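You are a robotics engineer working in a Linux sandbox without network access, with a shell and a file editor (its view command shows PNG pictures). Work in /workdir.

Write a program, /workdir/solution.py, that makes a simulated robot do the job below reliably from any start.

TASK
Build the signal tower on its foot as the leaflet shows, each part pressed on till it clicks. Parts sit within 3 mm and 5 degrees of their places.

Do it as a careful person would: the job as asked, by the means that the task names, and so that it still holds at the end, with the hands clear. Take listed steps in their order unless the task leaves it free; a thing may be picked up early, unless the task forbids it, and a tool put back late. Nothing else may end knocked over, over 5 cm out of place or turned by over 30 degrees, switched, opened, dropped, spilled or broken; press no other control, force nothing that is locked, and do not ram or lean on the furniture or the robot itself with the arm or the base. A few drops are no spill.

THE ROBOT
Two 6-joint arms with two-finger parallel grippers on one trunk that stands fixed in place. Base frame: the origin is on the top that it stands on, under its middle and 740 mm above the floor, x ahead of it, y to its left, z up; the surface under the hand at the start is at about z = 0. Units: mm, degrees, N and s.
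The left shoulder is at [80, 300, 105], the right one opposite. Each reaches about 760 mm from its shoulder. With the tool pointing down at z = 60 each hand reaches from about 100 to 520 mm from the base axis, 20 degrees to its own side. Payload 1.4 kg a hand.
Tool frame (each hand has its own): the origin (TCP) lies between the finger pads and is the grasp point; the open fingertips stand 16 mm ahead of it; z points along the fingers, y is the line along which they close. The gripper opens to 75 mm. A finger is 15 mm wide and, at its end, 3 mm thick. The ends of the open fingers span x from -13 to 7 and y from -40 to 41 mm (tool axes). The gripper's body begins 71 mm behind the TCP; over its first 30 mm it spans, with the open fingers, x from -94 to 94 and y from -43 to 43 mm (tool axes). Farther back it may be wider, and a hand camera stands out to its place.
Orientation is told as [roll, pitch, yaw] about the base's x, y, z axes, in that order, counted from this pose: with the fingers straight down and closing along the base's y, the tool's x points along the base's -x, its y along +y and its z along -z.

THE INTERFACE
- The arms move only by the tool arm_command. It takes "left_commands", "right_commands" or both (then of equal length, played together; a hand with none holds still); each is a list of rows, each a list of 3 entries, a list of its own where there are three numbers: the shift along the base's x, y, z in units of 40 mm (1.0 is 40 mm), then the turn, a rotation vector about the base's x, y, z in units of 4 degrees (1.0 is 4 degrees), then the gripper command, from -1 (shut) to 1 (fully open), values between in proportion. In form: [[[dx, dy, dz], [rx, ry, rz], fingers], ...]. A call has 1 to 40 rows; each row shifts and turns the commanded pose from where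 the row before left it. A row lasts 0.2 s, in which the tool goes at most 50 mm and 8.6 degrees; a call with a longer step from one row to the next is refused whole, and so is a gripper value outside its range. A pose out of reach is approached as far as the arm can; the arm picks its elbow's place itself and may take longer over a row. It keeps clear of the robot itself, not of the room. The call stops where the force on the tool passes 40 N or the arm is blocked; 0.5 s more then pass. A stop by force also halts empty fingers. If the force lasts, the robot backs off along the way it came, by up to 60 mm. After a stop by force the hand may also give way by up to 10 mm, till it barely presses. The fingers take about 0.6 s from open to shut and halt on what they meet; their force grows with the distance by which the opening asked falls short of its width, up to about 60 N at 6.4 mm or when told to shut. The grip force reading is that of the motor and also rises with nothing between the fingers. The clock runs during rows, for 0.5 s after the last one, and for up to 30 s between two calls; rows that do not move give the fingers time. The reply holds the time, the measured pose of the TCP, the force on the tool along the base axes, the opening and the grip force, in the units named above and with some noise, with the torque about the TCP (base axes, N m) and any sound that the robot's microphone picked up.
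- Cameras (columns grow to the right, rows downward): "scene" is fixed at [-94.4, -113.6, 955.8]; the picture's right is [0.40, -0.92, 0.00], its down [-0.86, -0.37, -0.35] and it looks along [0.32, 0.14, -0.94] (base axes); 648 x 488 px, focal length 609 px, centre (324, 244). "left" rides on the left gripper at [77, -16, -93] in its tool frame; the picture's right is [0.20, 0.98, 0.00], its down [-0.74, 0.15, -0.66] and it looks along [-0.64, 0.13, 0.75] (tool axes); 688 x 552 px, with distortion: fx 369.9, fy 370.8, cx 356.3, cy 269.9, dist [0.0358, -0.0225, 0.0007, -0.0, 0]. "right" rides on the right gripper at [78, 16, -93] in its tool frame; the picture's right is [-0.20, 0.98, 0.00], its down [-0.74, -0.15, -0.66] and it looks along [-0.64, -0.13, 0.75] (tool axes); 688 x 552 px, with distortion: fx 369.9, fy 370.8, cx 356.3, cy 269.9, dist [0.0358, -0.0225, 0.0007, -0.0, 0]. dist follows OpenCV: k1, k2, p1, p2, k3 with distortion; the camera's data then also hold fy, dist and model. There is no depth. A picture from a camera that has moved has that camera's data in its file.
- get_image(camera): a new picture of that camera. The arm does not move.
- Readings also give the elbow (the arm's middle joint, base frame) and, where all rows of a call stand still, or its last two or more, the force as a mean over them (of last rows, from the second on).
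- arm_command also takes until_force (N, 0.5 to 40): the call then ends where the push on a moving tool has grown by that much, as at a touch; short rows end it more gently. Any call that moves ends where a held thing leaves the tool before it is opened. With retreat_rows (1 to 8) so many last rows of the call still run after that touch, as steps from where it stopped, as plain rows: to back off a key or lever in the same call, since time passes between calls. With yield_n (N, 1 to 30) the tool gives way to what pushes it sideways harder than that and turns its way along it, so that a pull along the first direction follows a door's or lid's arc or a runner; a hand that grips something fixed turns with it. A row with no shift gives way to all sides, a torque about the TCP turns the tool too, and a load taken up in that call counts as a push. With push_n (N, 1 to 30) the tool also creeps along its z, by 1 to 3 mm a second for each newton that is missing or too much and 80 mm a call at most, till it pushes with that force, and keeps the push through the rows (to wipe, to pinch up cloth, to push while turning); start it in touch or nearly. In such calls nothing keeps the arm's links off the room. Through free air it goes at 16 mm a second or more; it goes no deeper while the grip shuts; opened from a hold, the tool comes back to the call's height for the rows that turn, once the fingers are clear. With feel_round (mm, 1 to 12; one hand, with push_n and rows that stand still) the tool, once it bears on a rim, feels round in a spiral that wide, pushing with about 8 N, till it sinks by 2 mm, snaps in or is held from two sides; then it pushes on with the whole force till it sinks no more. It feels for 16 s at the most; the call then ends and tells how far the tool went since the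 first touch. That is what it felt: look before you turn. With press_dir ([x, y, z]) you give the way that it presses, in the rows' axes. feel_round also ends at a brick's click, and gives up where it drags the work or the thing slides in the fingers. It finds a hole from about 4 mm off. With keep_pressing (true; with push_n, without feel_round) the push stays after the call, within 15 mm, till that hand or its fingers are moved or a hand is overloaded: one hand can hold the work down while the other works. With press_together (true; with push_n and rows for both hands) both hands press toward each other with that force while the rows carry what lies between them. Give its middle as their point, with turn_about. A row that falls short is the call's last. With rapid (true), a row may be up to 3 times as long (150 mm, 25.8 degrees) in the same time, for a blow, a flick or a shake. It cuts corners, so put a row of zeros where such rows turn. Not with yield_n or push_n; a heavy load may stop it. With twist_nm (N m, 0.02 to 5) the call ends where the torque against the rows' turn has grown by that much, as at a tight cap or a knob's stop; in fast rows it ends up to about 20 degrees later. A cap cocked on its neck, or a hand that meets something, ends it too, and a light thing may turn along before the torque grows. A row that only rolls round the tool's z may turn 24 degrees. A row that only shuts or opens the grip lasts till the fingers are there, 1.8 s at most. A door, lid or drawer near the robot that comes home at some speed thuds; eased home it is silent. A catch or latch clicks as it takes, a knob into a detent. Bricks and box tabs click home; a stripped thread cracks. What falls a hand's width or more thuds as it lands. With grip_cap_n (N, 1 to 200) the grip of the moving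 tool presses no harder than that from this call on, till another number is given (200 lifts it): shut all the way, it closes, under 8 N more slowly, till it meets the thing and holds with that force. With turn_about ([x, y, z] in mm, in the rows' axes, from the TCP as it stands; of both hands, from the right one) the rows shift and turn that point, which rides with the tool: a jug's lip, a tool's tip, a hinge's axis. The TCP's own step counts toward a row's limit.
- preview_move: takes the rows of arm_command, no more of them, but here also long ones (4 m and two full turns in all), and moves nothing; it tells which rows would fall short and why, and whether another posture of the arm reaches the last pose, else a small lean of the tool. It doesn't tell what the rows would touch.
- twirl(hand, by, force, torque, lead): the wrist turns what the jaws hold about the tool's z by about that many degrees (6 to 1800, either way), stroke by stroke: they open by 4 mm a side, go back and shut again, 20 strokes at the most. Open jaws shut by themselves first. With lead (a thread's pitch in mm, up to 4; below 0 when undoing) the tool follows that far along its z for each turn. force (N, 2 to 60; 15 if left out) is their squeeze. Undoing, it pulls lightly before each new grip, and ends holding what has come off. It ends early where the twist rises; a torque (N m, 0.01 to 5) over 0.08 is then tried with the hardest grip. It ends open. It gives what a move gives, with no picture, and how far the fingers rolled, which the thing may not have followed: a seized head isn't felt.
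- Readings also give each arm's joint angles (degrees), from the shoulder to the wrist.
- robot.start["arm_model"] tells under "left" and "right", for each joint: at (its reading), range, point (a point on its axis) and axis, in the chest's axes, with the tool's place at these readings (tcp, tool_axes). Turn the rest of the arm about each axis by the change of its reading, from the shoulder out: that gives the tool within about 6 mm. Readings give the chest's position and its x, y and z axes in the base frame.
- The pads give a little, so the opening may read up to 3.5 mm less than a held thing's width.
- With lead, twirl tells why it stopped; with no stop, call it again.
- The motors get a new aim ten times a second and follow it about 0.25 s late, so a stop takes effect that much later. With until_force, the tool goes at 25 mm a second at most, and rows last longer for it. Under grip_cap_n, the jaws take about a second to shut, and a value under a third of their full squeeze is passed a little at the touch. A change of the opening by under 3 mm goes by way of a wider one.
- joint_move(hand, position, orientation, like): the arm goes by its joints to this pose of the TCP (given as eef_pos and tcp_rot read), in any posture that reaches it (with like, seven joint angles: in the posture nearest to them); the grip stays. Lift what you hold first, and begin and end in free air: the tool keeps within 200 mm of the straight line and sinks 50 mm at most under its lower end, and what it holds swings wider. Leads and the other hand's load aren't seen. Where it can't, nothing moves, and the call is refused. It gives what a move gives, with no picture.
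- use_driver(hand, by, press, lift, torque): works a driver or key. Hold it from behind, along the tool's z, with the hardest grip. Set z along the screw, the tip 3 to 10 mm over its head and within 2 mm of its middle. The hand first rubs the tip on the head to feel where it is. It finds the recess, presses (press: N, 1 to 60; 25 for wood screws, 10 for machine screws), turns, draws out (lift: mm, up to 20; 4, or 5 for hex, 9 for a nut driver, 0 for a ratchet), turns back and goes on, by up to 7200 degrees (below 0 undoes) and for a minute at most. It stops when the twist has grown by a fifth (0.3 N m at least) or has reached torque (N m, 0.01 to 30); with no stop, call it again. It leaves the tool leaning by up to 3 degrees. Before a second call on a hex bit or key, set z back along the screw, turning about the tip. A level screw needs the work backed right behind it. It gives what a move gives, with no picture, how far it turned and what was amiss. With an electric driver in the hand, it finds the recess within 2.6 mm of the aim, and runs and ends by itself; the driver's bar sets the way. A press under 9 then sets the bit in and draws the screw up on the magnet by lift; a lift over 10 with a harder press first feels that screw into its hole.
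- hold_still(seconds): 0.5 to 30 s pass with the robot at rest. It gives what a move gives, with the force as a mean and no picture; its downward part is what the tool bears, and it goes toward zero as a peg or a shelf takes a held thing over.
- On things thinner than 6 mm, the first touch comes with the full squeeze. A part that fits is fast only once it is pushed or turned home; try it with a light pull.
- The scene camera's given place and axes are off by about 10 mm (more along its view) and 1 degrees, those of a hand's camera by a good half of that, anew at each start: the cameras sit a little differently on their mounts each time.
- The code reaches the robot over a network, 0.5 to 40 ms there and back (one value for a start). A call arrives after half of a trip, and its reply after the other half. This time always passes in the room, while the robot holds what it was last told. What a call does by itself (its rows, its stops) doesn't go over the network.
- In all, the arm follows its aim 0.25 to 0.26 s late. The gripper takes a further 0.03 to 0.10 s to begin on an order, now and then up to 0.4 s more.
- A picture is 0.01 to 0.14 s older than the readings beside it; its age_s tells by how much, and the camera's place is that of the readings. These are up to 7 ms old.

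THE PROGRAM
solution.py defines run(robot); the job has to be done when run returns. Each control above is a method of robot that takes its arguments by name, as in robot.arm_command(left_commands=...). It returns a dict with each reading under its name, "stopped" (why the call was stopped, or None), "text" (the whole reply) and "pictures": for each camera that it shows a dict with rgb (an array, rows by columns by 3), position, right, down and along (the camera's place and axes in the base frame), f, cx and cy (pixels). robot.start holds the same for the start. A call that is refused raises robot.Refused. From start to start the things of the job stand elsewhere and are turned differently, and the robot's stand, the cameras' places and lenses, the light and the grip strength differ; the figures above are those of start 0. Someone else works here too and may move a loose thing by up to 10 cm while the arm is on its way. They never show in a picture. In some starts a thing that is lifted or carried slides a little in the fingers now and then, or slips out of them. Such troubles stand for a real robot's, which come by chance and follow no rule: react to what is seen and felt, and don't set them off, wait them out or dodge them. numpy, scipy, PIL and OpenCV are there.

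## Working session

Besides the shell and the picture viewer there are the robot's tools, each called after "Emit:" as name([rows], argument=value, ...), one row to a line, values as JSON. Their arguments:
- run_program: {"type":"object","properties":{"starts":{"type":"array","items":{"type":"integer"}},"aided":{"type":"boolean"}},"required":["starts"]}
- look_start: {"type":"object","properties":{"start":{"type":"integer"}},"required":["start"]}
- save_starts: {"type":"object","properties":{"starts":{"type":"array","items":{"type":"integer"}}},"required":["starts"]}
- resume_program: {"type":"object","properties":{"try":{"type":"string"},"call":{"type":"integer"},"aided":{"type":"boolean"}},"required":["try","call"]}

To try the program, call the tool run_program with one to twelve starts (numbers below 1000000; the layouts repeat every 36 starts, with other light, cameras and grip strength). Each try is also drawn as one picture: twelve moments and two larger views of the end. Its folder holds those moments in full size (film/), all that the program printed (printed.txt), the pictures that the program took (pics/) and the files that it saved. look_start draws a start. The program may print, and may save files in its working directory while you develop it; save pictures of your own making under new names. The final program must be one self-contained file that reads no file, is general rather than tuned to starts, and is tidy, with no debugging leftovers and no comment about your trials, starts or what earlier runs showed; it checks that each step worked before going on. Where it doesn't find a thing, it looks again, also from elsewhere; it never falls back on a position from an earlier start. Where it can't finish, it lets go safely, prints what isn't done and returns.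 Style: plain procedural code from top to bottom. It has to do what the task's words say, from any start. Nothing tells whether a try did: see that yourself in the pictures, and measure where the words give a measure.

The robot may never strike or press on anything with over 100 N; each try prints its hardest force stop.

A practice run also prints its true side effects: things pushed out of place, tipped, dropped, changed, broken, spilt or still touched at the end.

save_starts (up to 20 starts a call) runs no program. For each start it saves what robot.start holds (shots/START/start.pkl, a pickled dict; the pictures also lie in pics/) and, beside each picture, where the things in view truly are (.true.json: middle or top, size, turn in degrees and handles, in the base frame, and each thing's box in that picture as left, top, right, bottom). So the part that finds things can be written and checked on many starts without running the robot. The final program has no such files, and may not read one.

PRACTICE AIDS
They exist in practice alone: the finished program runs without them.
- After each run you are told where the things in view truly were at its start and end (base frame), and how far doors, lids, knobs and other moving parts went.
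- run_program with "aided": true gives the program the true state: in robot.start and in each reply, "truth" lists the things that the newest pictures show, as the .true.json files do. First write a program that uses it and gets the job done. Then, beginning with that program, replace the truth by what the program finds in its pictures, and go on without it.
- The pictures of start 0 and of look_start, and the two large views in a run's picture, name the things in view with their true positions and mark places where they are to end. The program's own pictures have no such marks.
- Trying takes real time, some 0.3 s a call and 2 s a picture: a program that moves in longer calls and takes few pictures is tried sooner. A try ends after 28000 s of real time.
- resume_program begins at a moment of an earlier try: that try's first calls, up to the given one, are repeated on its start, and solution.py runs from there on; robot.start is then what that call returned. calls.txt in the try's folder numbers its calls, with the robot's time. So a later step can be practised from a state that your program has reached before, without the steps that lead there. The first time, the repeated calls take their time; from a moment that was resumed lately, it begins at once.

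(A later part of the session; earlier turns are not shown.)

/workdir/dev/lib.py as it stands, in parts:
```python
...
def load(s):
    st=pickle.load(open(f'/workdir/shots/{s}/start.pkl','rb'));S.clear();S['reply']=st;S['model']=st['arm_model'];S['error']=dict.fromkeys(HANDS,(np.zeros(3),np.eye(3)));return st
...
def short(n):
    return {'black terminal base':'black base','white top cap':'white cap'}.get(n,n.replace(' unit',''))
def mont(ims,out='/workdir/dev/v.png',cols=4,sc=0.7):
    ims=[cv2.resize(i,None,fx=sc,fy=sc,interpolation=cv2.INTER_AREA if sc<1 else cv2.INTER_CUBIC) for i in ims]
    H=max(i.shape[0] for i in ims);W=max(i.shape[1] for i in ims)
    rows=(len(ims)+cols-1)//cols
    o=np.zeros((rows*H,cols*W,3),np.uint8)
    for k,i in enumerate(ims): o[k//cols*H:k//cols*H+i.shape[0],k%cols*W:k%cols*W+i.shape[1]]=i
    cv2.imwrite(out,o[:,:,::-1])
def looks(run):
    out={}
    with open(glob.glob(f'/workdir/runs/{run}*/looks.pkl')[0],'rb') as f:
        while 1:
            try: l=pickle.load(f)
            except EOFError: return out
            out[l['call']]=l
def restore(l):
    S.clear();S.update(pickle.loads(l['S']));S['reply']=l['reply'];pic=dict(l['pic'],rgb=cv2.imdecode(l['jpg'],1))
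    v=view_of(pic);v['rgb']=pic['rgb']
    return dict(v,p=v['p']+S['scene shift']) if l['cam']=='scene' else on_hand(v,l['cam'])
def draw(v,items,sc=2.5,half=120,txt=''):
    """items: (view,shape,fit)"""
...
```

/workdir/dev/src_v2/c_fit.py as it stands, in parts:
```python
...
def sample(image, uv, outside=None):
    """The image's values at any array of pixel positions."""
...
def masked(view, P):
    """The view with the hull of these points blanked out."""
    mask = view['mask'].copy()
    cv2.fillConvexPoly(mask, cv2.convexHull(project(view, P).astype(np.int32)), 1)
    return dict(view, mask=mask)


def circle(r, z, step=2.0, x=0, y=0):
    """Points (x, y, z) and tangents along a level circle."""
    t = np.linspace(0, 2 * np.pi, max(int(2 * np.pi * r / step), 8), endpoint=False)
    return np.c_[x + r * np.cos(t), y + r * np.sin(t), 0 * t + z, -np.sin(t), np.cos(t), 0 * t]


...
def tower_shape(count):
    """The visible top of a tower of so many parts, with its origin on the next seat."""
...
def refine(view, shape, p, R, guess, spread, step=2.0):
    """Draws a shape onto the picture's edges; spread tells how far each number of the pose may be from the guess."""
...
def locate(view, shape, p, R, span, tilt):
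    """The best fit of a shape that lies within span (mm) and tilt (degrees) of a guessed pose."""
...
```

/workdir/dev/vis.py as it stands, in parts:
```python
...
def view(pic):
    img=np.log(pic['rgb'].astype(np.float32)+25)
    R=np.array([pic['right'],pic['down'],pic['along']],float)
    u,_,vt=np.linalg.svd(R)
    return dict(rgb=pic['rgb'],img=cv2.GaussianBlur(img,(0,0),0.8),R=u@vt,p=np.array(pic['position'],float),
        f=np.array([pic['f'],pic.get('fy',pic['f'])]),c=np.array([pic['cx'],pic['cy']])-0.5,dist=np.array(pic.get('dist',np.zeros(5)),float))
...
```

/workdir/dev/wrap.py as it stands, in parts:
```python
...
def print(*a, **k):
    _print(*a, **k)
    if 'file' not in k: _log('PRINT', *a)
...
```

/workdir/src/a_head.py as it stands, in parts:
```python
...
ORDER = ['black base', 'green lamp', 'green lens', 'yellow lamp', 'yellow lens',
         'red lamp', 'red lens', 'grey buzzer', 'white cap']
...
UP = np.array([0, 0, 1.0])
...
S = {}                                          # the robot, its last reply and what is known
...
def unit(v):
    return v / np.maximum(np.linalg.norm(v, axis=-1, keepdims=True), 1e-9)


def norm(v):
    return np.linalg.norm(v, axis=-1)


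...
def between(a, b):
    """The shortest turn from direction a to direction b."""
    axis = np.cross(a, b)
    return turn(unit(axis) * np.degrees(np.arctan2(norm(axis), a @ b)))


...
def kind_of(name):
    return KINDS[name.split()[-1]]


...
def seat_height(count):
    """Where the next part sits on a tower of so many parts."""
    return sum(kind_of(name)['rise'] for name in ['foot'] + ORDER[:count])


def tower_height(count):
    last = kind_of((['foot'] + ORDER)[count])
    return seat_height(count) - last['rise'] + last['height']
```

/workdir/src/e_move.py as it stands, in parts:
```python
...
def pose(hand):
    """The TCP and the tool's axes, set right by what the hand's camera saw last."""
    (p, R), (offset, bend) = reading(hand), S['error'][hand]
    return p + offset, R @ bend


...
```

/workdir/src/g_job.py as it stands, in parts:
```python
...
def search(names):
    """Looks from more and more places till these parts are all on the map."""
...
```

```bash
cd /workdir && cat dev/wrap.py dev/build.py dev/lib.py dev/show.py dev/t29.py dev/r7.py dev/presses.py dev/ed.py; ls runs | tail -30
```

```text
# ======================= development wrapper
import pickle, time, traceback
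_D = dict(calls=0, pics=0, looks=[], cps={})
_f = lambda a, n=1: str(np.round(np.asarray(a, float), n).tolist()).replace(', ', ',')
def _log(*a):
    with open('log.txt', 'a') as o: print(f"[{_D['calls']}]", *a, file=o)
def _snap(): return pickle.dumps({k: v for k, v in S.items() if k not in ('robot', 'reply')})
class _Spy:
    def __init__(s, r): s.r = r; s.start = r.start; s.Refused = r.Refused
    def __getattr__(s, n):
        def call(**k):
            out = getattr(s.r, n)(**k); _D['calls'] += 1
            if n == 'get_image':
                _D['pics'] += 1
                _D['looks'].append(dict(call=_D['calls'], cam=k['camera'], S=_snap(), pic={a: b for a, b in out['pictures'][k['camera']].items() if a != 'rgb'},
                    jpg=cv2.imencode('.png', out['pictures'][k['camera']]['rgb'])[1], truth=out.get('truth'), reply={a: b for a, b in S['reply'].items() if a not in ('pictures', 'truth', 'arm_model')}))
                with open('looks.pkl', 'ab') as o: pickle.dump(_D['looks'].pop(), o)
                t = [(x['name'][:9], x['centre'], x['foot_top_z'][0], x['tilt']) for x in out.get('truth') or [] if 'foot' in S and 'tilt' in x and norm(np.array(x['centre'][:2]) - S['foot'][:2]) < 45 and k['camera'] != 'scene']
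                _log('   pic', k['camera'], *sorted(t, key=lambda x: x[2])[-2:])
            elif n == 'arm_command':
                h = 'left' if 'left_commands' in k else 'right'
                extra = [l[:200] for l in out['text'].split('\n') if not l.startswith(('left_', 'right_', 'chest', 'time_s')) and 'joints allow' not in l]
                _log('   mv', h[0], len(k[h + '_commands']), _f(40 * np.sum([r[0] for r in k[h + '_commands']], 0)), '>', _f(out[h + '_eef_pos']), _f(out[h + '_tcp_rot']), 'F', _f(out[h + '_force']), 'g', out[h + '_finger_gap'], *extra)
                if extra and not extra == ['heard: snap']: print(f"[{_D['calls']}]", *extra)
            return out
        return call
def _trace(name, after=None, before=None):
    if name not in globals(): return
    fn = globals()[name]
    def w(*a, **k):
        if before: before(*a, **k)
        out = fn(*a, **k)
        if after: after(out, *a, **k)
        return out
    globals()[name] = w
def _cp():
    _D['cps'][_D['calls']] = _snap(); pickle.dump(_D['cps'], open('cps.pkl', 'wb'))
def _rel(h):
    if not S['held']: return ''
    p, R = pose(h)
    return 'off ' + _f(p + R @ S['held']['p'] - S['foot'] - seat_height(S['built']) * UP) + ' tilt ' + _f(np.degrees((R @ S['held']['R'][:, 2])[:2]))
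_err = lambda h: f"err {_f(S['error'][h][0])} bend {_f(turn_of(S['error'][h][1]))}"
_trace('locate', lambda o, v, sh, p, R, *a: _log('  locate', a, 'share %.2f %.1f' % (o['share'], o['score']), 'd', _f(o['p'] - p), 'tilt', _f(np.degrees((o['R'][:, 2] - R[:, 2])[:2]))))
_trace('see_part', lambda o, h, v, n, s: _log('  see_part', n, _f(o), _err(h)))
_trace('see_held', lambda o, h, *a: _log('  held', _f(S['held']['p']), _f(np.degrees(S['held']['R'][:2, 2]))))
_trace('see_tower', lambda o, h, *a: _log('  tower', _err(h), _rel(h)))
_trace('note', lambda o, f: _log('  note', *[f'{n}:{s:.2f}{_f(p[:2], 0)}' for n, (s, p) in f.items()]))
for _n in ('survey', 'search', 'pick', 'mount', 'press', 'grasp', 'see_top', 'back_off', 'put_down', 'park', 'travel', 'ease', 'reseat', 'recover', 'fasten', 'lay_up', 'stand_up'):
    _trace(_n, before=lambda *a, _n=_n: (_log(_n.upper(), *[_f(x) if isinstance(x, (np.ndarray, float)) else x for x in a if not isinstance(x, dict) and np.ndim(x) < 2]), _cp()))
_trace('next_step', before=lambda: (_cp(), _log('STEP built', S['built'], 'clicks', S['clicks'])))
_run = run
_print = print
def print(*a, **k):
    _print(*a, **k)
    if 'file' not in k: _log('PRINT', *a)
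def run(robot):
    t = time.time()
    try:
        if RESUME:
            S.update(pickle.loads(RESUME)); _D['calls'] = RESUME_CALL
            S['robot'] = _Spy(robot); S['reply'] = robot.start
            if 'left_eef_pos' not in robot.start: S['reply'] = robot.hold_still(seconds=0.5)
            exec(RESUME_CODE, globals())
        else:
            _run(_Spy(robot))
    finally:
        _print('END built', S.get('built'), 'clicks', S.get('clicks'), 'calls', _D['calls'], 'pics', _D['pics'], 'real %.0f' % (time.time() - t), 'cpu %.0f' % time.process_time())
"""build.py [final] | build.py resume TRY CALL CODEFILE"""
import sys,glob,pickle
src=''.join(open(f).read() for f in sorted(glob.glob('/workdir/src/[a-z]_*.py')))
if sys.argv[1:]!=['final']:
    if sys.argv[1:2]==['resume']:
        c=int(sys.argv[3]);st=pickle.load(open(sys.argv[2]+'/cps.pkl','rb'))[c]
        src+=f"\nRESUME={st!r}\nRESUME_CALL={c}\nRESUME_CODE={open(sys.argv[4]).read()!r}\n"
    else: src+="\nRESUME=None\n"
    src+=open('/workdir/dev/wrap.py').read()
compile(src,'s','exec');open('/workdir/solution.py','w').write(src)
import glob,pickle,json,numpy as np,cv2,sys,time
src=''.join(open(f).read() for f in sorted(glob.glob('/workdir/src/[a-z]_*.py')))
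exec(compile(src,'sol','exec'),globals())
STARTS=sorted(int(f.split('/')[-2]) for f in glob.glob('/workdir/shots/*/start.pkl'))
def load(s):
    st=pickle.load(open(f'/workdir/shots/{s}/start.pkl','rb'));S.clear();S['reply']=st;S['model']=st['arm_model'];S['error']=dict.fromkeys(HANDS,(np.zeros(3),np.eye(3)));return st
def truth(s,cam='scene'):
    return json.load(open(f'/workdir/shots/{s}/pics/000_{cam}.true.json'))['things']
def short(n):
    return {'black terminal base':'black base','white top cap':'white cap'}.get(n,n.replace(' unit',''))
def mont(ims,out='/workdir/dev/v.png',cols=4,sc=0.7):
    ims=[cv2.resize(i,None,fx=sc,fy=sc,interpolation=cv2.INTER_AREA if sc<1 else cv2.INTER_CUBIC) for i in ims]
    H=max(i.shape[0] for i in ims);W=max(i.shape[1] for i in ims)
    rows=(len(ims)+cols-1)//cols
    o=np.zeros((rows*H,cols*W,3),np.uint8)
    for k,i in enumerate(ims): o[k//cols*H:k//cols*H+i.shape[0],k%cols*W:k%cols*W+i.shape[1]]=i
    cv2.imwrite(out,o[:,:,::-1])
def looks(run):
    out={}
    with open(glob.glob(f'/workdir/runs/{run}*/looks.pkl')[0],'rb') as f:
        while 1:
            try: l=pickle.load(f)
            except EOFError: return out
            out[l['call']]=l
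def restore(l):
    S.clear();S.update(pickle.loads(l['S']));S['reply']=l['reply'];pic=dict(l['pic'],rgb=cv2.imdecode(l['jpg'],1))
    v=view_of(pic);v['rgb']=pic['rgb']
    return dict(v,p=v['p']+S['scene shift']) if l['cam']=='scene' else on_hand(v,l['cam'])
def draw(v,items,sc=2.5,half=120,txt=''):
    """items: (view,shape,fit)"""
    D=[]
    for w,sh,f in items:
        P,uv,n=placed(w,sh,f['p'],f['R']);off,g=nearest_edges(w,uv,n,1.5);D.append((uv,(np.abs(off)<.9)&(g>.025)))
    U=np.vstack([d[0] for d in D]);c=((U.min(0)+U.max(0))/2).round()
    M=np.array([[-sc,0,sc*(c[0]+half)],[0,-sc,sc*(c[1]+half)]],float)
    im=cv2.warpAffine((255*(v['rgb']/255.)**0.7).astype(np.uint8),M,(int(2*half*sc),int(2*half*sc)),flags=cv2.INTER_CUBIC)
    for uv,ok in D:
        for u,o in zip(uv@M[:,:2].T+M[:,2],ok): cv2.circle(im,(int(u[0]*8),int(u[1]*8)),8,(0,255,255) if o else (255,0,255),-1,cv2.LINE_AA,3)
    cv2.putText(im,txt,(5,20),0,.6,(255,255,0),2)
    return im
def raw(l,sc=1):
    im=cv2.imdecode(l['jpg'],1);im=np.ascontiguousarray(im if l['cam']=='scene' else im[::-1,::-1]);cv2.putText(im,str(l['call']),(5,25),0,0.8,(255,255,0),2);return im
exec(open('/workdir/dev/lib.py').read())
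L=looks(sys.argv[1]);cs=[int(c) for c in sys.argv[2].split(',')] if sys.argv[2]!='all' else sorted(L)
box=[int(x) for x in sys.argv[3].split(',')] if len(sys.argv)>3 else None
ims=[]
for c in cs:
    im=raw(L[c])
    if box: im=np.ascontiguousarray(im[box[1]:box[3],box[0]:box[2]]);cv2.putText(im,str(c),(5,20),0,0.6,(255,255,0),2)
    ims.append((255*(im/255.)**0.7).astype(np.uint8))
mont(ims,cols=int(sys.argv[5]) if len(sys.argv)>5 else 4,sc=float(sys.argv[4]) if len(sys.argv)>4 else 0.6)
exec(open('/workdir/dev/lib.py').read())
# error of held-minus-seat against the truth, along and across the view
for run in sys.argv[1:]:
    L=looks(run);T=None;cs=sorted(L)
    log=open(glob.glob(f'runs/{run}*/log.txt')[0]).read()
    base=[x for l in L.values() for x in l['truth'] or [] if x['name'].startswith('black')][-1]['centre'][:2]
    rows={}
    for c in cs:
        l=L[c]
        m=re.search(r'\[%d\]   tower.* off (\S+)'%c,log)
        if not m: continue
        off=np.array(json.loads(m[1]))
        if off[2]>16: continue
        restore(l);h=l['cam'];name=S['held']['name'];n=S['built'];x=[x for x in l['truth'] if short(x['name'])==name]
        if not x: continue
        tru=np.array(x[0]['centre'])-[*np.round(np.array(base)/10)*10,seat_height(n)+kind_of(name)['height']/2]
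        fw=unit(-pose(h)[1][:,0]*[1,1,0]);e=off-tru
        rows.setdefault(name+' '+h[0],[]).append([e@fw,e@np.cross(UP,fw),e[2]])
    for k,r in rows.items(): print(run,k,len(r),np.mean(r,0).round(1),np.std(r,0).round(1))
S['sounds']=0
for hand in HANDS:
    pass
fasten(S['hand'])
nudge(S['hand'],20*UP);look(S['hand'])
import sys,re,json,glob
for r in sys.argv[1:]:
    print('==',r);on=False
    for l in open(glob.glob(f'runs/{r}/log.txt')[0]):
        if 'STEP built' in l: b=int(l.split()[3])
        if re.match(r'\[\d+\] PRESS',l): on=True;out=[l.split()[0],f'part{b}'];z0=None;continue
        if on and ' mv ' in l:
            m=re.search(r'> (\S+) (\S+) F (\S+) g \S+(.*)',l);p,a,f=(json.loads(m[i]) for i in (1,2,3))
            if z0 is None: z0=p[2];out.append(f'{l.split()[2]} pitch{a[1]:.0f}')
            out.append(f'{p[2]-z0:.1f}:{f[2]:.0f}'+m[4].replace(' heard: ','!').replace(' ','')[:12])
        elif on and re.search('STEP|BACK|PARK|TRAVEL',l): on=False;print(*out)
    if on:print(*out)
import re
def sub(f,a,b,n=1):
    s=open(f).read(); assert s.count(a)>=1,(f,a); open(f,'w').write(s.replace(a,b) if n==0 else s.replace(a,b,n))
def fn(f,name,text):
    """replace a top-level function"""
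    s=open(f).read();m=re.search(r'^def %s\(.*?(?=^\n\n\S|\Z)'%name,s,re.S|re.M);assert m,name
    open(f,'w').write(s[:m.start()]+text.strip('\n')+'\n'+s[m.end():])
A,B,C,D,E,F,G=[f'/workdir/src/{x}.py' for x in 'a_head b_arm c_fit d_find e_move f_look g_job'.split()]
004_start1
005_start1
006_start16
007_start16
008_start6
009_start6
010_start6
011_start6
014_start6
015_start6
016_start6
017_start6
018_start0
018_start25
018_start6
019_start6
020_start6
021_start0
022_start0
022_start12
022_start15
022_start22
022_start25
022_start34
023_start0
024_start12
025_start12
026_start0
027_start22
028_start34
```

```bash
cd /workdir && awk -F'[][]' '$2>=268 && $2<=302' runs/022_start22/log.txt | cut -c1-220; python3 dev/t29.py 022_start22 022_start0 022_start15 022_start34
```

```text
[268]    mv r 4 [4.2,2.3,24.9] > [282.8,-127.7,237.9] [-0.5,-21.8,38.7] F [-2.1,-1.7,-2.6] g 65.7
[269]    mv r 3 [0.0,0.0,0.0] > [281.9,-128.3,237.7] [-0.4,-21.7,38.6] F [1.5,1.9,2.2] g 0.0
[270]    pic right ('red lens', [280.0, -130.0, 169.0], 151.0, 0) ('grey buzz', [280.0, -130.0, 197.0], 184.0, 0)
[270]   locate (8, 6) share 0.81 10.2 d [0.1,0.2,-0.3] tilt [0.1,0.1]
[270] PRESS right
[271]    mv r 3 [6.4,5.5,-4.8] > [287.2,-123.5,233.2] [-0.4,-21.5,38.6] F [0.0,-0.8,0.9] g 0.0
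[272]    mv r 1 [0.8,0.5,-0.2] > [288.9,-123.4,232.5] [-0.4,-21.5,38.5] F [-2.6,-2.1,-3.3] g 0.0
[273]    mv r 7 [-9.4,-7.0,-5.8] > [283.8,-126.8,229.4] [-0.4,-19.2,38.6] F [1.1,0.5,2.1] g 0.0 heard: snap
[274]    mv r 5 [9.4,7.0,5.8] > [289.6,-123.6,233.7] [-0.5,-21.3,38.6] F [2.3,1.8,2.4] g 0.0
[275]    mv r 3 [0.0,0.0,20.0] > [290.8,-122.5,253.9] [-0.5,-22.0,38.7] F [-1.6,-1.1,-3.5] g 0.0
[275] STEP built 8 clicks 8
[275] SEARCH ['white cap']
[276]    pic scene
[276]   note white cap:0.96[298.0,-16.0]
[276] PICK right white cap -25.0 35
[276] TRAVEL right [298.3,-16.1,68.0] -25.0 35
[276] PARK left
[277]    mv r 21 [-2.2,106.7,-170.3] > [286.9,-15.2,84.4] [0.8,-35.4,-24.8] F [0.5,-0.1,1.3] g 74.7
[278]    pic right ('red lens', [280.0, -130.0, 169.0], 151.0, 0) ('grey buzz', [280.0, -130.0, 196.0], 183.0, 0)
[278]   locate (36, 6) share 0.93 7.8 d [-5.0,-0.1,0.4] tilt [1.4,-0.9]
[278]   see_part white cap [295.3,-17.6,0.0] err [0.1,4.2,-2.9] bend [0.6,-0.5,-0.2]
[279]    mv r 3 [-1.3,-2.0,-41.1] > [286.2,-19.0,43.4] [0.0,-35.0,-25.2] F [0.6,0.0,0.9] g 74.7
[280]    pic right ('red lens', [280.0, -130.0, 169.0], 151.0, 0) ('grey buzz', [280.0, -130.0, 196.0], 183.0, 0)
[280]   locate (6, 2) share 0.79 6.7 d [0.1,-0.2,-0.0] tilt [0.1,-0.1]
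[280]   see_part white cap [295.5,-17.8,0.0] err [0.1,4.2,-2.9] bend [0.6,-0.7,-0.2]
[281]    mv r 2 [-0.4,1.5,-17.5] > [286.7,-17.1,27.2] [1.0,-34.4,-25.5] F [-0.5,-0.5,1.4] g 74.7
[282]    pic right ('red lens', [280.0, -130.0, 169.0], 151.0, 0) ('grey buzz', [280.0, -130.0, 196.0], 183.0, 0)
[282]   locate (6, 2) share 0.74 6.1 d [0.8,-0.3,-0.6] tilt [0.6,-0.1]
[282]   see_part white cap [296.5,-18.2,0.0] err [0.1,4.2,-2.5] bend [0.5,-1.3,-0.1]
[282] GRASP right white cap [296.5,-18.2,0.0]
[283]    mv r 1 [0.1,-0.8,-6.7] > [286.5,-17.9,20.2] [0.7,-33.8,-25.5] F [-0.6,-0.7,1.0] g 74.7
[284]    mv r 3 [0.0,0.0,0.0] > [286.5,-17.5,19.8] [0.6,-33.7,-25.0] F [1.1,0.6,3.8] g 48.3
[285]    mv r 5 [0.0,0.0,68.0] > [286.0,-17.8,85.1] [0.4,-33.7,-24.7] F [0.2,-0.5,-1.3] g 48.3
[286]    pic right ('red lens', [280.0, -130.0, 169.0], 151.0, 0) ('grey buzz', [280.0, -130.0, 196.0], 183.0, 0)
[286]   locate (4, 2) share 0.68 5.3 d [-0.2,-0.4,1.0] tilt [-0.3,0.1]
[286]   held [0.7,-0.3,19.9] [-32.6,0.1]
[286] STEP built 8 clicks 8
[286] MOUNT right 38.4
[286] TRAVEL right [284.1,-122.2,238.5] 38.4 34.7
[286] PARK left
[287]    mv r 21 [-10.3,-115.1,169.3] > [275.6,-131.6,257.1] [0.8,-33.5,37.8] F [2.0,0.7,1.9] g 48.3
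[288]    pic right ('grey buzz', [280.0, -130.0, 196.0], 183.0, 0) ('white top', [280.0, -129.0, 245.0], 235.0, 2)
[288]   locate (4, 2) share 0.77 6.9 d [0.2,-0.1,-0.0] tilt [-0.3,0.0]
[288]   held [0.6,-0.5,20.0] [-32.5,0.3]
[288]   locate (30, 6) share 0.81 10.7 d [2.3,1.2,1.1] tilt [-2.2,-1.0]
[288]   tower err [-0.3,3.8,-3.1] bend [0.1,1.1,0.2] off [-0.6,0.5,32.8] tilt [1.9,1.0]
[289]    mv r 3 [0.0,-0.8,-19.2] > [274.7,-134.3,235.0] [0.5,-34.9,38.0] F [1.7,1.0,2.8] g 48.3
[290]    mv r 2 [0.6,1.3,2.1] > [275.4,-132.6,237.1] [0.5,-35.2,38.2] F [-1.4,-1.9,-2.4] g 48.3
[291]    pic right ('grey buzz', [280.0, -130.0, 196.0], 183.0, 0) ('white top', [280.0, -131.0, 225.0], 216.0, 1)
[291]   locate (4, 2) share 0.56 5.9 d [0.2,-0.0,0.1] tilt [-0.2,-0.0]
[291]   locate (16, 12) share 0.57 6.0 d [0.5,0.2,0.0] tilt [-0.5,-0.2]
[291]   held [0.2,-0.7,20.3] [-32.1,0.4]
[291]   locate (4, 1.5) share 0.79 9.7 d [-0.2,0.8,0.7] tilt [0.5,0.2]
[291]   tower err [-0.3,2.9,-3.9] bend [0.2,0.6,0.1] off [0.2,-0.9,12.4] tilt [-0.5,-0.2]
[292]    mv r 1 [-0.2,0.9,-4.9] > [275.6,-132.1,231.9] [0.5,-34.9,38.2] F [1.2,0.5,1.3] g 48.3
[293]    mv r 1 [-0.3,0.3,0.2] > [274.7,-131.4,232.3] [0.5,-35.0,38.4] F [0.5,0.1,2.1] g 48.3
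[294]    pic right ('grey buzz', [280.0, -130.0, 196.0], 183.0, 0) ('white top', [279.0, -130.0, 220.0], 211.0, 1)
[294]   locate (4, 2) share 0.61 6.1 d [-0.0,0.0,-0.1] tilt [0.2,0.0]
[294]   locate (16, 12) share 0.73 6.3 d [-2.8,-0.5,0.7] tilt [1.1,-0.4]
[294]   held [1.9,0.7,18.2] [-32.6,-0.6]
[294]   locate (4, 1.5) share 0.84 9.8 d [0.1,0.0,-0.1] tilt [0.3,0.1]
[294]   tower err [-0.6,2.8,-3.8] bend [0.3,0.3,0.0] off [-3.5,-0.3,8.4] tilt [0.4,-0.6]
[295]    mv r 1 [3.5,0.3,-0.9] > [277.5,-131.8,231.2] [0.5,-34.9,38.0] F [-2.2,0.0,-0.5] g 48.3
[296]    mv r 1 [0.5,0.5,0.1] > [277.8,-131.3,231.1] [0.5,-34.8,38.1] F [-1.1,-0.4,-2.3] g 48.3
[297]    pic right ('grey buzz', [280.0, -130.0, 196.0], 183.0, 0) ('white top', [282.0, -129.0, 219.0], 210.0, 1)
[297]   locate (4, 2) share 0.76 6.5 d [0.0,0.0,-0.0] tilt [0.0,-0.0]
[297]   held [1.8,0.7,18.3] [-32.6,-0.6]
[297]   locate (4, 1.5) share 0.81 9.8 d [0.8,-0.8,-0.1] tilt [0.1,0.1]
[297]   tower err [-1.4,3.6,-3.8] bend [0.3,0.2,0.0] off [-1.2,0.6,7.3] tilt [0.5,-0.6]
[298]    mv r 1 [1.2,-0.6,0.2] > [279.5,-131.6,232.2] [0.4,-35.0,38.0] F [0.2,0.6,2.3] g 48.3
[299]    pic right ('grey buzz', [280.0, -130.0, 196.0], 183.0, 0) ('white top', [283.0, -129.0, 220.0], 211.0, 1)
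[299]   locate (4, 2) share 0.80 6.5 d [0.1,-0.2,-0.0] tilt [-0.0,0.0]
[299]   held [1.9,0.5,18.3] [-32.6,-0.5]
[299]   locate (4, 1.5) share 0.82 9.5 d [0.4,-0.1,-0.2] tilt [0.0,0.0]
[299]   tower err [-1.8,3.7,-3.6] bend [0.3,0.1,0.0] off [0.3,0.2,8.6] tilt [0.2,-0.7]
[300]    mv r 3 [0.0,0.0,0.0] > [280.2,-130.7,232.6] [0.4,-35.0,38.0] F [-1.7,-0.3,-1.2] g 66.3
[300] SEE_TOP right
[301]    mv r 3 [0.0,0.3,17.7] > [281.4,-130.5,249.9] [0.4,-35.5,38.0] F [-0.1,-1.0,-1.7] g 66.3
[302]    mv r 3 [0.0,0.0,0.0] > [281.1,-130.5,250.1] [0.4,-35.6,38.0] F [0.7,0.0,1.9] g 0.0
022_start22 black base r 2 [-0.7  0.8  1.3] [0.  0.1 0.4]
022_start22 green lamp r 2 [-0.7  0.4  0.4] [0.3 0.1 0.3]
022_start22 green lens l 2 [-1.6  0.   0.7] [0.4 0.3 0.2]
022_start22 yellow lamp l 3 [ 0.2 -0.1 -0.3] [0.8 0.2 0.6]
022_start22 yellow lens r 2 [-1.7 -0.1  0.8] [0.2 0.2 0.2]
022_start22 red lamp r 2 [ 1.2 -0.1 -0.8] [0.3 0.4 0.3]
022_start22 red lens r 2 [-0.9 -0.1 -0.1] [0.2 0.  0.1]
022_start22 grey buzzer r 2 [ 0.3 -0.5 -0.6] [0.2 0.2 0. ]
022_start22 white cap r 4 [-1.8  1.   0.7] [1.2 0.6 0.5]
022_start0 black base l 2 [-0.6  0.3  1.4] [0.1 0.1 0.2]
022_start0 green lamp l 2 [-1.   0.1  0.6] [0.4 0.2 0.1]
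022_start0 green lens l 2 [-2.  -0.1  1.2] [0.1 0.1 0.6]
022_start0 yellow lamp l 3 [ 0.3 -0.1  0.2] [0.2 0.2 0.3]
022_start0 yellow lens r 2 [-1.8 -0.2  0.9] [0.5 0.1 0.1]
022_start0 red lamp l 2 [ 1.4 -0.1 -1.2] [0.2 0.5 0.1]
022_start0 red lens r 2 [-1.1  0.3  0.2] [0.6 0.3 0.3]
022_start0 grey buzzer r 3 [ 0.8  0.1 -0.6] [0.7 0.5 0.6]
022_start0 white cap r 3 [-1.3  0.4  0.1] [0.2 0.1 0.2]
022_start15 black base r 2 [ 0.4 -0.2 -0.2] [0.4 0.  0.3]
022_start15 green lamp r 1 [-0.8 -0.1  0.2] [0. 0. 0.]
022_start15 green lens r 3 [-1.9  0.2  1.1] [0.4 0.4 0.3]
022_start15 yellow lamp r 2 [ 1.  -0.1 -0.7] [0.2 0.1 0.2]
022_start15 yellow lens l 2 [-1.6  0.1  0.6] [0.2 0.2 0.2]
022_start15 red lamp l 3 [ 1.6  0.3 -2. ] [0.1 0.3 0.2]
022_start15 red lens r 2 [-0.8  0.6 -0.1] [0.1 0.  0.2]
022_start15 grey buzzer r 2 [ 0.6  0.2 -1.3] [0.2 0.  0. ]
022_start15 white cap r 2 [-1.   0.3 -0.1] [0.3 0.2 0.4]
022_start34 black base l 2 [-42.  -15.2   0.8] [0.6 0.3 0.8]
022_start34 green lamp l 3 [-44.  -14.7   1.1] [0.6 0.4 0.3]
022_start34 green lens l 2 [-44.2 -14.9   1.2] [0.2 0.6 0.3]
022_start34 yellow lamp l 2 [-41.8 -14.4  -0.4] [0.2 0.1 0.4]
022_start34 yellow lens r 4 [ 1.2 44.9  1. ] [0.2 0.1 0.4]
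022_start34 red lamp l 2 [-41.1 -14.6  -1. ] [0.2 0.4 0. ]
```

```bash
cd /workdir && cat > dev/t36.py <<'E'
exec(open('/workdir/dev/lib.py').read())
import os
# cache of mount looks with the true held-minus-top offset
def collect(runs):
    out=[]
    for run in runs:
        L=looks(run);log=open(glob.glob(f'runs/{run}*/log.txt')[0]).read()
        for c in sorted(L):
            l=L[c];m=re.search(r'\[%d\]   tower.* off (\S+)'%c,log)
            if not m or not l['truth']: continue
            v=restore(l);h=l['cam'];name=S['held']['name'];n=S['built']
            x=[x for x in l['truth'] if short(x['name'])==name]
            y=[x for x in l['truth'] if n and short(x['name'])==ORDER[n-1]]
            if not x or not y or y[0].get('tilt',9)>1: continue
            tru=np.array(x[0]['centre'])-[*y[0]['centre'][:2],seat_height(n)+kind_of(name)['height']/2]
            if abs(y[0]['centre'][2]-(seat_height(n-1)+kind_of(ORDER[n-1])['height']/2))>1 or norm(tru[:2])>15: continue
            l=dict(l,truth=None)
            out.append(dict(run=run,call=c,l=l,tru=tru,name=name,n=n))
    return out
if __name__=='__main__' and sys.argv[1:]:
    D=collect(sys.argv[1:]);pickle.dump(D,open('dev/mounts.pkl','wb'));print(len(D))
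E
python3 dev/t36.py 022_start22 022_start0 022_start15 022_start34 022_start12 022_start25 021_start0 020_start6 018_start0 018_start25 018_start6
cat > dev/t37.py <<'E'
exec(open('/workdir/dev/lib.py').read())
D=pickle.load(open('dev/mounts.pkl','rb'))
def fits(d):
    v=restore(d['l']);h=d['l']['cam'];held=S['held'];p,R=pose(h);n=d['n'];k=kind_of(d['name'])
    f=locate(v,k,p+R@held['p'],R@held['R'],4,2)
    r,low,high=k['solids'][0]
    w=masked(v,np.vstack([circle(r+1,z)[:,:3] for z in (low-1,high)])@f['R'].T+f['p'])
    seat=S['foot']+seat_height(n)*UP
    g=locate(w,tower_shape(n),seat,np.eye(3),30 if d['tru'][2]>tower_height(n)-seat_height(n)+20 else 4,6 if d['tru'][2]>tower_height(n)-seat_height(n)+20 else 1.5)
    return v,w,f,g
def err(d,f,g):
    h=d['l']['cam'];k=kind_of(d['name'])
    off=between(g['R'][:,2],UP)@(f['p']+f['R'][:,2]*k['height']/2-g['p'])-k['height']/2*UP
    fw=unit(-pose(h)[1][:,0]*[1,1,0]);e=off-d['tru']
    return np.array([e@fw,e@np.cross(UP,fw),e[2]])
if __name__=='__main__':
    for d in D:
        v,w,f,g=fits(d);d['f'],d['g']=f,g
        d['e']=err(d,f,g)
    pickle.dump(D,open('dev/mounts.pkl','wb'))
    for name in ORDER[1:]:
        for lo,hi in ((0,10),(10,16),(16,99)):
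            E=np.array([d['e'] for d in D if d['name']==name and lo<d['tru'][2]<=hi and min(d['f']['share'],d['g']['share'])>.55])
            if len(E): print(name,lo,len(E),np.median(E,0).round(1),E.std(0).round(1))
E
time python3 dev/t37.py
```

```text
Traceback (most recent call last):
  File "/workdir/dev/t36.py", line 21, in <module>
    D=collect(sys.argv[1:]);pickle.dump(D,open('dev/mounts.pkl','wb'));print(len(D))
  File "/workdir/dev/t36.py", line 7, in collect
    L=looks(run);log=open(glob.glob(f'runs/{run}*/log.txt')[0]).read()
  File "<string>", line 20, in looks
IndexError: list index out of range
Traceback (most recent call last):
  File "/workdir/dev/t37.py", line 2, in <module>
    D=pickle.load(open('dev/mounts.pkl','rb'))
                  ~~~~^^^^^^^^^^^^^^^^^^^^^^^
FileNotFoundError: [Errno 2] No such file or directory: 'dev/mounts.pkl'

real	0m0.320s
user	0m0.485s
sys	0m0.040s
```

```bash
cd /workdir && python3 dev/show.py 022_start22 286,288,291,294,299,303 190,60,500,370 1.3 3
```

```text
(no output)
```

View /workdir/dev/v.png

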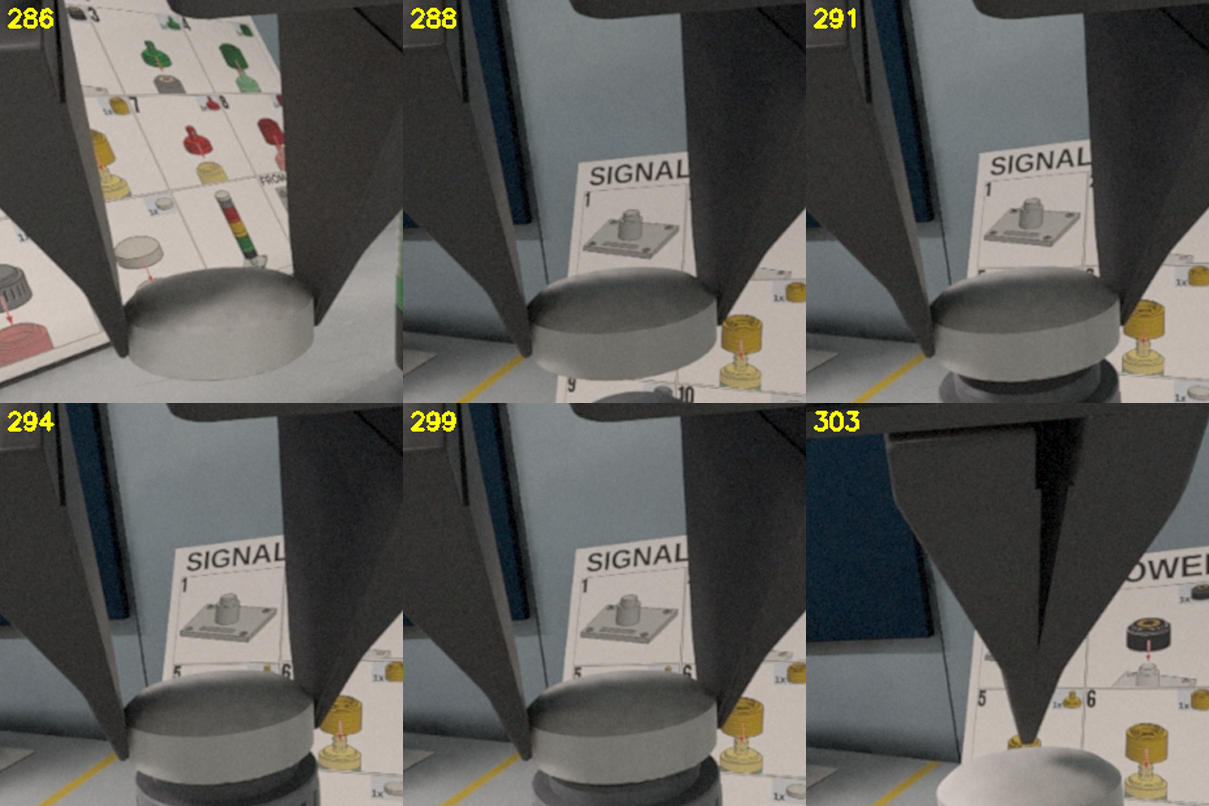

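```bash
cd /workdir && ls runs/*/looks.pkl; python3 dev/t36.py 022_start22 022_start0 022_start15 022_start34 022_start12 022_start25 && time python3 dev/t37.py
```

```text
runs/014_start6/looks.pkl
runs/016_start6/looks.pkl
runs/017_start6/looks.pkl
runs/018_start0/looks.pkl
runs/018_start25/looks.pkl
runs/018_start6/looks.pkl
runs/019_start6/looks.pkl
runs/020_start6/looks.pkl
runs/022_start0/looks.pkl
runs/022_start12/looks.pkl
runs/022_start15/looks.pkl
runs/022_start22/looks.pkl
runs/022_start25/looks.pkl
runs/022_start34/looks.pkl
runs/023_start0/looks.pkl
runs/024_start12/looks.pkl
runs/025_start12/looks.pkl
runs/026_start0/looks.pkl
runs/027_start22/looks.pkl
runs/028_start34/looks.pkl
116
green lamp 0 4 [-1.4  0.3  0.8] [0.6 0.4 0.3]
green lamp 10 5 [-0.5 -0.1  0.5] [0.4 0.3 0.5]
green lamp 16 5 [-0.5  0.3  0.6] [0.4 0.3 0.3]
green lens 0 6 [-2.  -0.1  0.8] [0.3 0.4 0.5]
green lens 10 5 [-1.6 -0.3  0.5] [0.3 0.4 0.4]
green lens 16 10 [-1.2  0.   0.9] [0.4 0.3 0.5]
yellow lamp 0 6 [ 0.  -0.1  0. ] [0.4 0.3 0.5]
yellow lamp 10 4 [ 1.1  0.2 -0.3] [0.5 0.2 0.4]
yellow lamp 16 4 [ 1.2  0.3 -0.5] [0.2 0.4 0.4]
yellow lens 0 6 [-2.   0.1  0.8] [0.3 0.2 0.3]
yellow lens 10 4 [-1.4 -0.   1. ] [0.1 0.1 0.3]
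yellow lens 16 8 [-1.2 -0.   0.6] [0.4 0.4 0.5]
red lamp 0 5 [ 1.1  0.5 -1.1] [0.3 0.1 0.5]
red lamp 10 4 [ 1.5 -0.3 -1.3] [0.1 0.1 0.5]
red lamp 16 4 [ 1.7 -0.  -1. ] [0.4 0.2 0.3]
red lens 0 3 [-0.9  0.4  0.1] [0.5 0.3 0.3]
red lens 10 3 [-0.6 -0.  -0.2] [0.1 0.3 0.1]
red lens 16 6 [-0.5  0.5 -0. ] [0.3 0.2 0.4]
grey buzzer 0 4 [ 0.5 -0.2 -0.6] [0.3 0.5 0.5]
grey buzzer 10 3 [ 0.5  0.  -1.3] [0.6 0.2 0.3]
grey buzzer 16 3 [ 1.3 -0.1 -1. ] [0.3 0.  0.2]
white cap 0 6 [-1.5  0.6  0.2] [1.  0.5 0.4]
white cap 10 3 [-0.6  0.1 -0. ] [0.4 0.1 0.3]
white cap 16 3 [-0.4  0.2  0.3] [0.4 0.1 0.5]
real	0m45.592s
user	0m45.011s
sys	0m1.300s
```

```bash
cd /workdir && cat > dev/t38.py <<'E'
__name__='x';exec(open('/workdir/dev/t37.py').read())
V=[]
for d in D:
    if min(d['f']['share'],d['g']['share'])<.55: continue
    v=restore(d['l']);k=kind_of(d['name']);f=d['f'];r,low,high=k['solids'][0]
    v['lin']=cv2.GaussianBlur(v['rgb'].astype(np.float32)+25,(0,0),0.8)
    w=masked(v,np.vstack([circle(r+1,z)[:,:3] for z in (low-1,high)])@f['R'].T+f['p'])
    d['v'],d['w'],d['S']=v,w,dict(S);V.append(d)
def test(txt):
    for d in V:
        S.clear();S.update(d['S']);f,g=d['f'],d['g']
        f=refine(d['v'],kind_of(d['name']),f['p'],f['R'],(f['p'],f['R']),[3]*3+[1]*3)
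        g=refine(d['w'],tower_shape(d['n']),g['p'],g['R'],(g['p'],g['R']),[3]*3+[.5]*3)
        d['e']=err(d,f,g);d['sh']=f['share'],g['share']
    print(txt,'rms',np.sqrt(np.mean([d['e']**2 for d in V],0)).round(2),np.mean([d['sh'] for d in V],0).round(3))
    for name in ORDER[1:]:
        E=np.array([d['e'] for d in V if d['name']==name and d['tru'][2]<16])
        print('  ',name,len(E),np.median(E,0).round(1),E.std(0).round(1))
if len(sys.argv)>1:
  test('log')
  _ne=nearest_edges
  def nearest_edges(view, uv, normal, reach):
    offsets = np.arange(-reach - 1.5, reach + 1.6, 0.5)
    across = uv[:, None] + normal[:, None] * offsets[:, None]
    along = normal[:, None, ::-1] * [1, -1]
    profile = sum(sample(view['lin'], across + s * along) for s in (-1.5, 0, 1.5)) / 3
    profile = profile/profile.mean(1,keepdims=True)
    slope, offsets = norm(profile[:, 2:] - profile[:, :-2]), offsets[2:-2]
    before, here, after = slope[:, :-2], slope[:, 1:-1], slope[:, 2:]
    worth = np.sqrt(here) * ((here >= after) & (here > before)) * np.exp(-0.5 * (offsets / (0.6 * reach + 0.5)) ** 2)
    best = np.arange(len(uv)), worth.argmax(1)
    curve = np.minimum(before[best] - 2 * here[best] + after[best], -1e-6)
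    offset = offsets[best[1]] + 0.25 * np.clip((before[best] - after[best]) / curve, -1, 1)
    return offset, here[best] * (worth[best] > 0)
  test('lin')
E
time python3 dev/t38.py 1
```

```text
log rms [1.42 0.41 0.91] [0.781 0.752]
   green lamp 8 [-1.2  0.3  0.7] [0.7 0.4 0.5]
   green lens 11 [-2.3 -0.3  1. ] [0.3 0.4 0.5]
   yellow lamp 10 [0.  0.  0.3] [0.9 0.3 0.8]
   yellow lens 10 [-2.   0.1  0.9] [0.4 0.2 0.3]
   red lamp 7 [ 1.1  0.5 -0.9] [0.4 0.3 0.4]
   red lens 6 [-0.9  0.2 -0.2] [0.5 0.3 0.4]
   grey buzzer 7 [ 0.2  0.1 -0.6] [0.7 0.4 0.6]
   white cap 9 [-1.6  0.4  0.5] [0.9 0.5 0.4]
lin rms [1.32 0.4  0.91] [0.794 0.757]
   green lamp 8 [-1.   0.3  0.7] [0.7 0.4 0.4]
   green lens 11 [-2.2 -0.3  1. ] [0.4 0.4 0.5]
   yellow lamp 10 [0.  0.  0.4] [1.  0.4 0.9]
   yellow lens 10 [-1.5  0.1  0.6] [0.4 0.2 0.4]
   red lamp 7 [ 1.4  0.6 -1.4] [0.3 0.3 0.4]
   red lens 6 [-0.7  0.2 -0.1] [0.5 0.3 0.4]
   grey buzzer 7 [ 0.4  0.1 -0.7] [0.7 0.4 0.6]
   white cap 9 [-1.2  0.3  0.2] [0.7 0.4 0.4]
real	0m7.625s
user	0m6.574s
sys	0m1.244s
```

```bash
cd /workdir && cat > dev/t39.py <<'E'
import sys;sys.argv=sys.argv[:1];exec(open('/workdir/dev/t38.py').read())
ims=[]
for name in ('green lens','yellow lamp','yellow lens','red lamp','white cap','green lamp'):
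    d=[d for d in V if d['name']==name and d['tru'][2]<10][0];S.clear();S.update(d['S'])
    ims.append(draw(d['v'],[(d['v'],kind_of(name),d['f']),(d['w'],tower_shape(d['n']),d['g'])],2.0,130,name+str(d['e'].round(1))))
mont(ims,cols=3,sc=1)
E
python3 dev/t39.py
```

```text
(no output)
```

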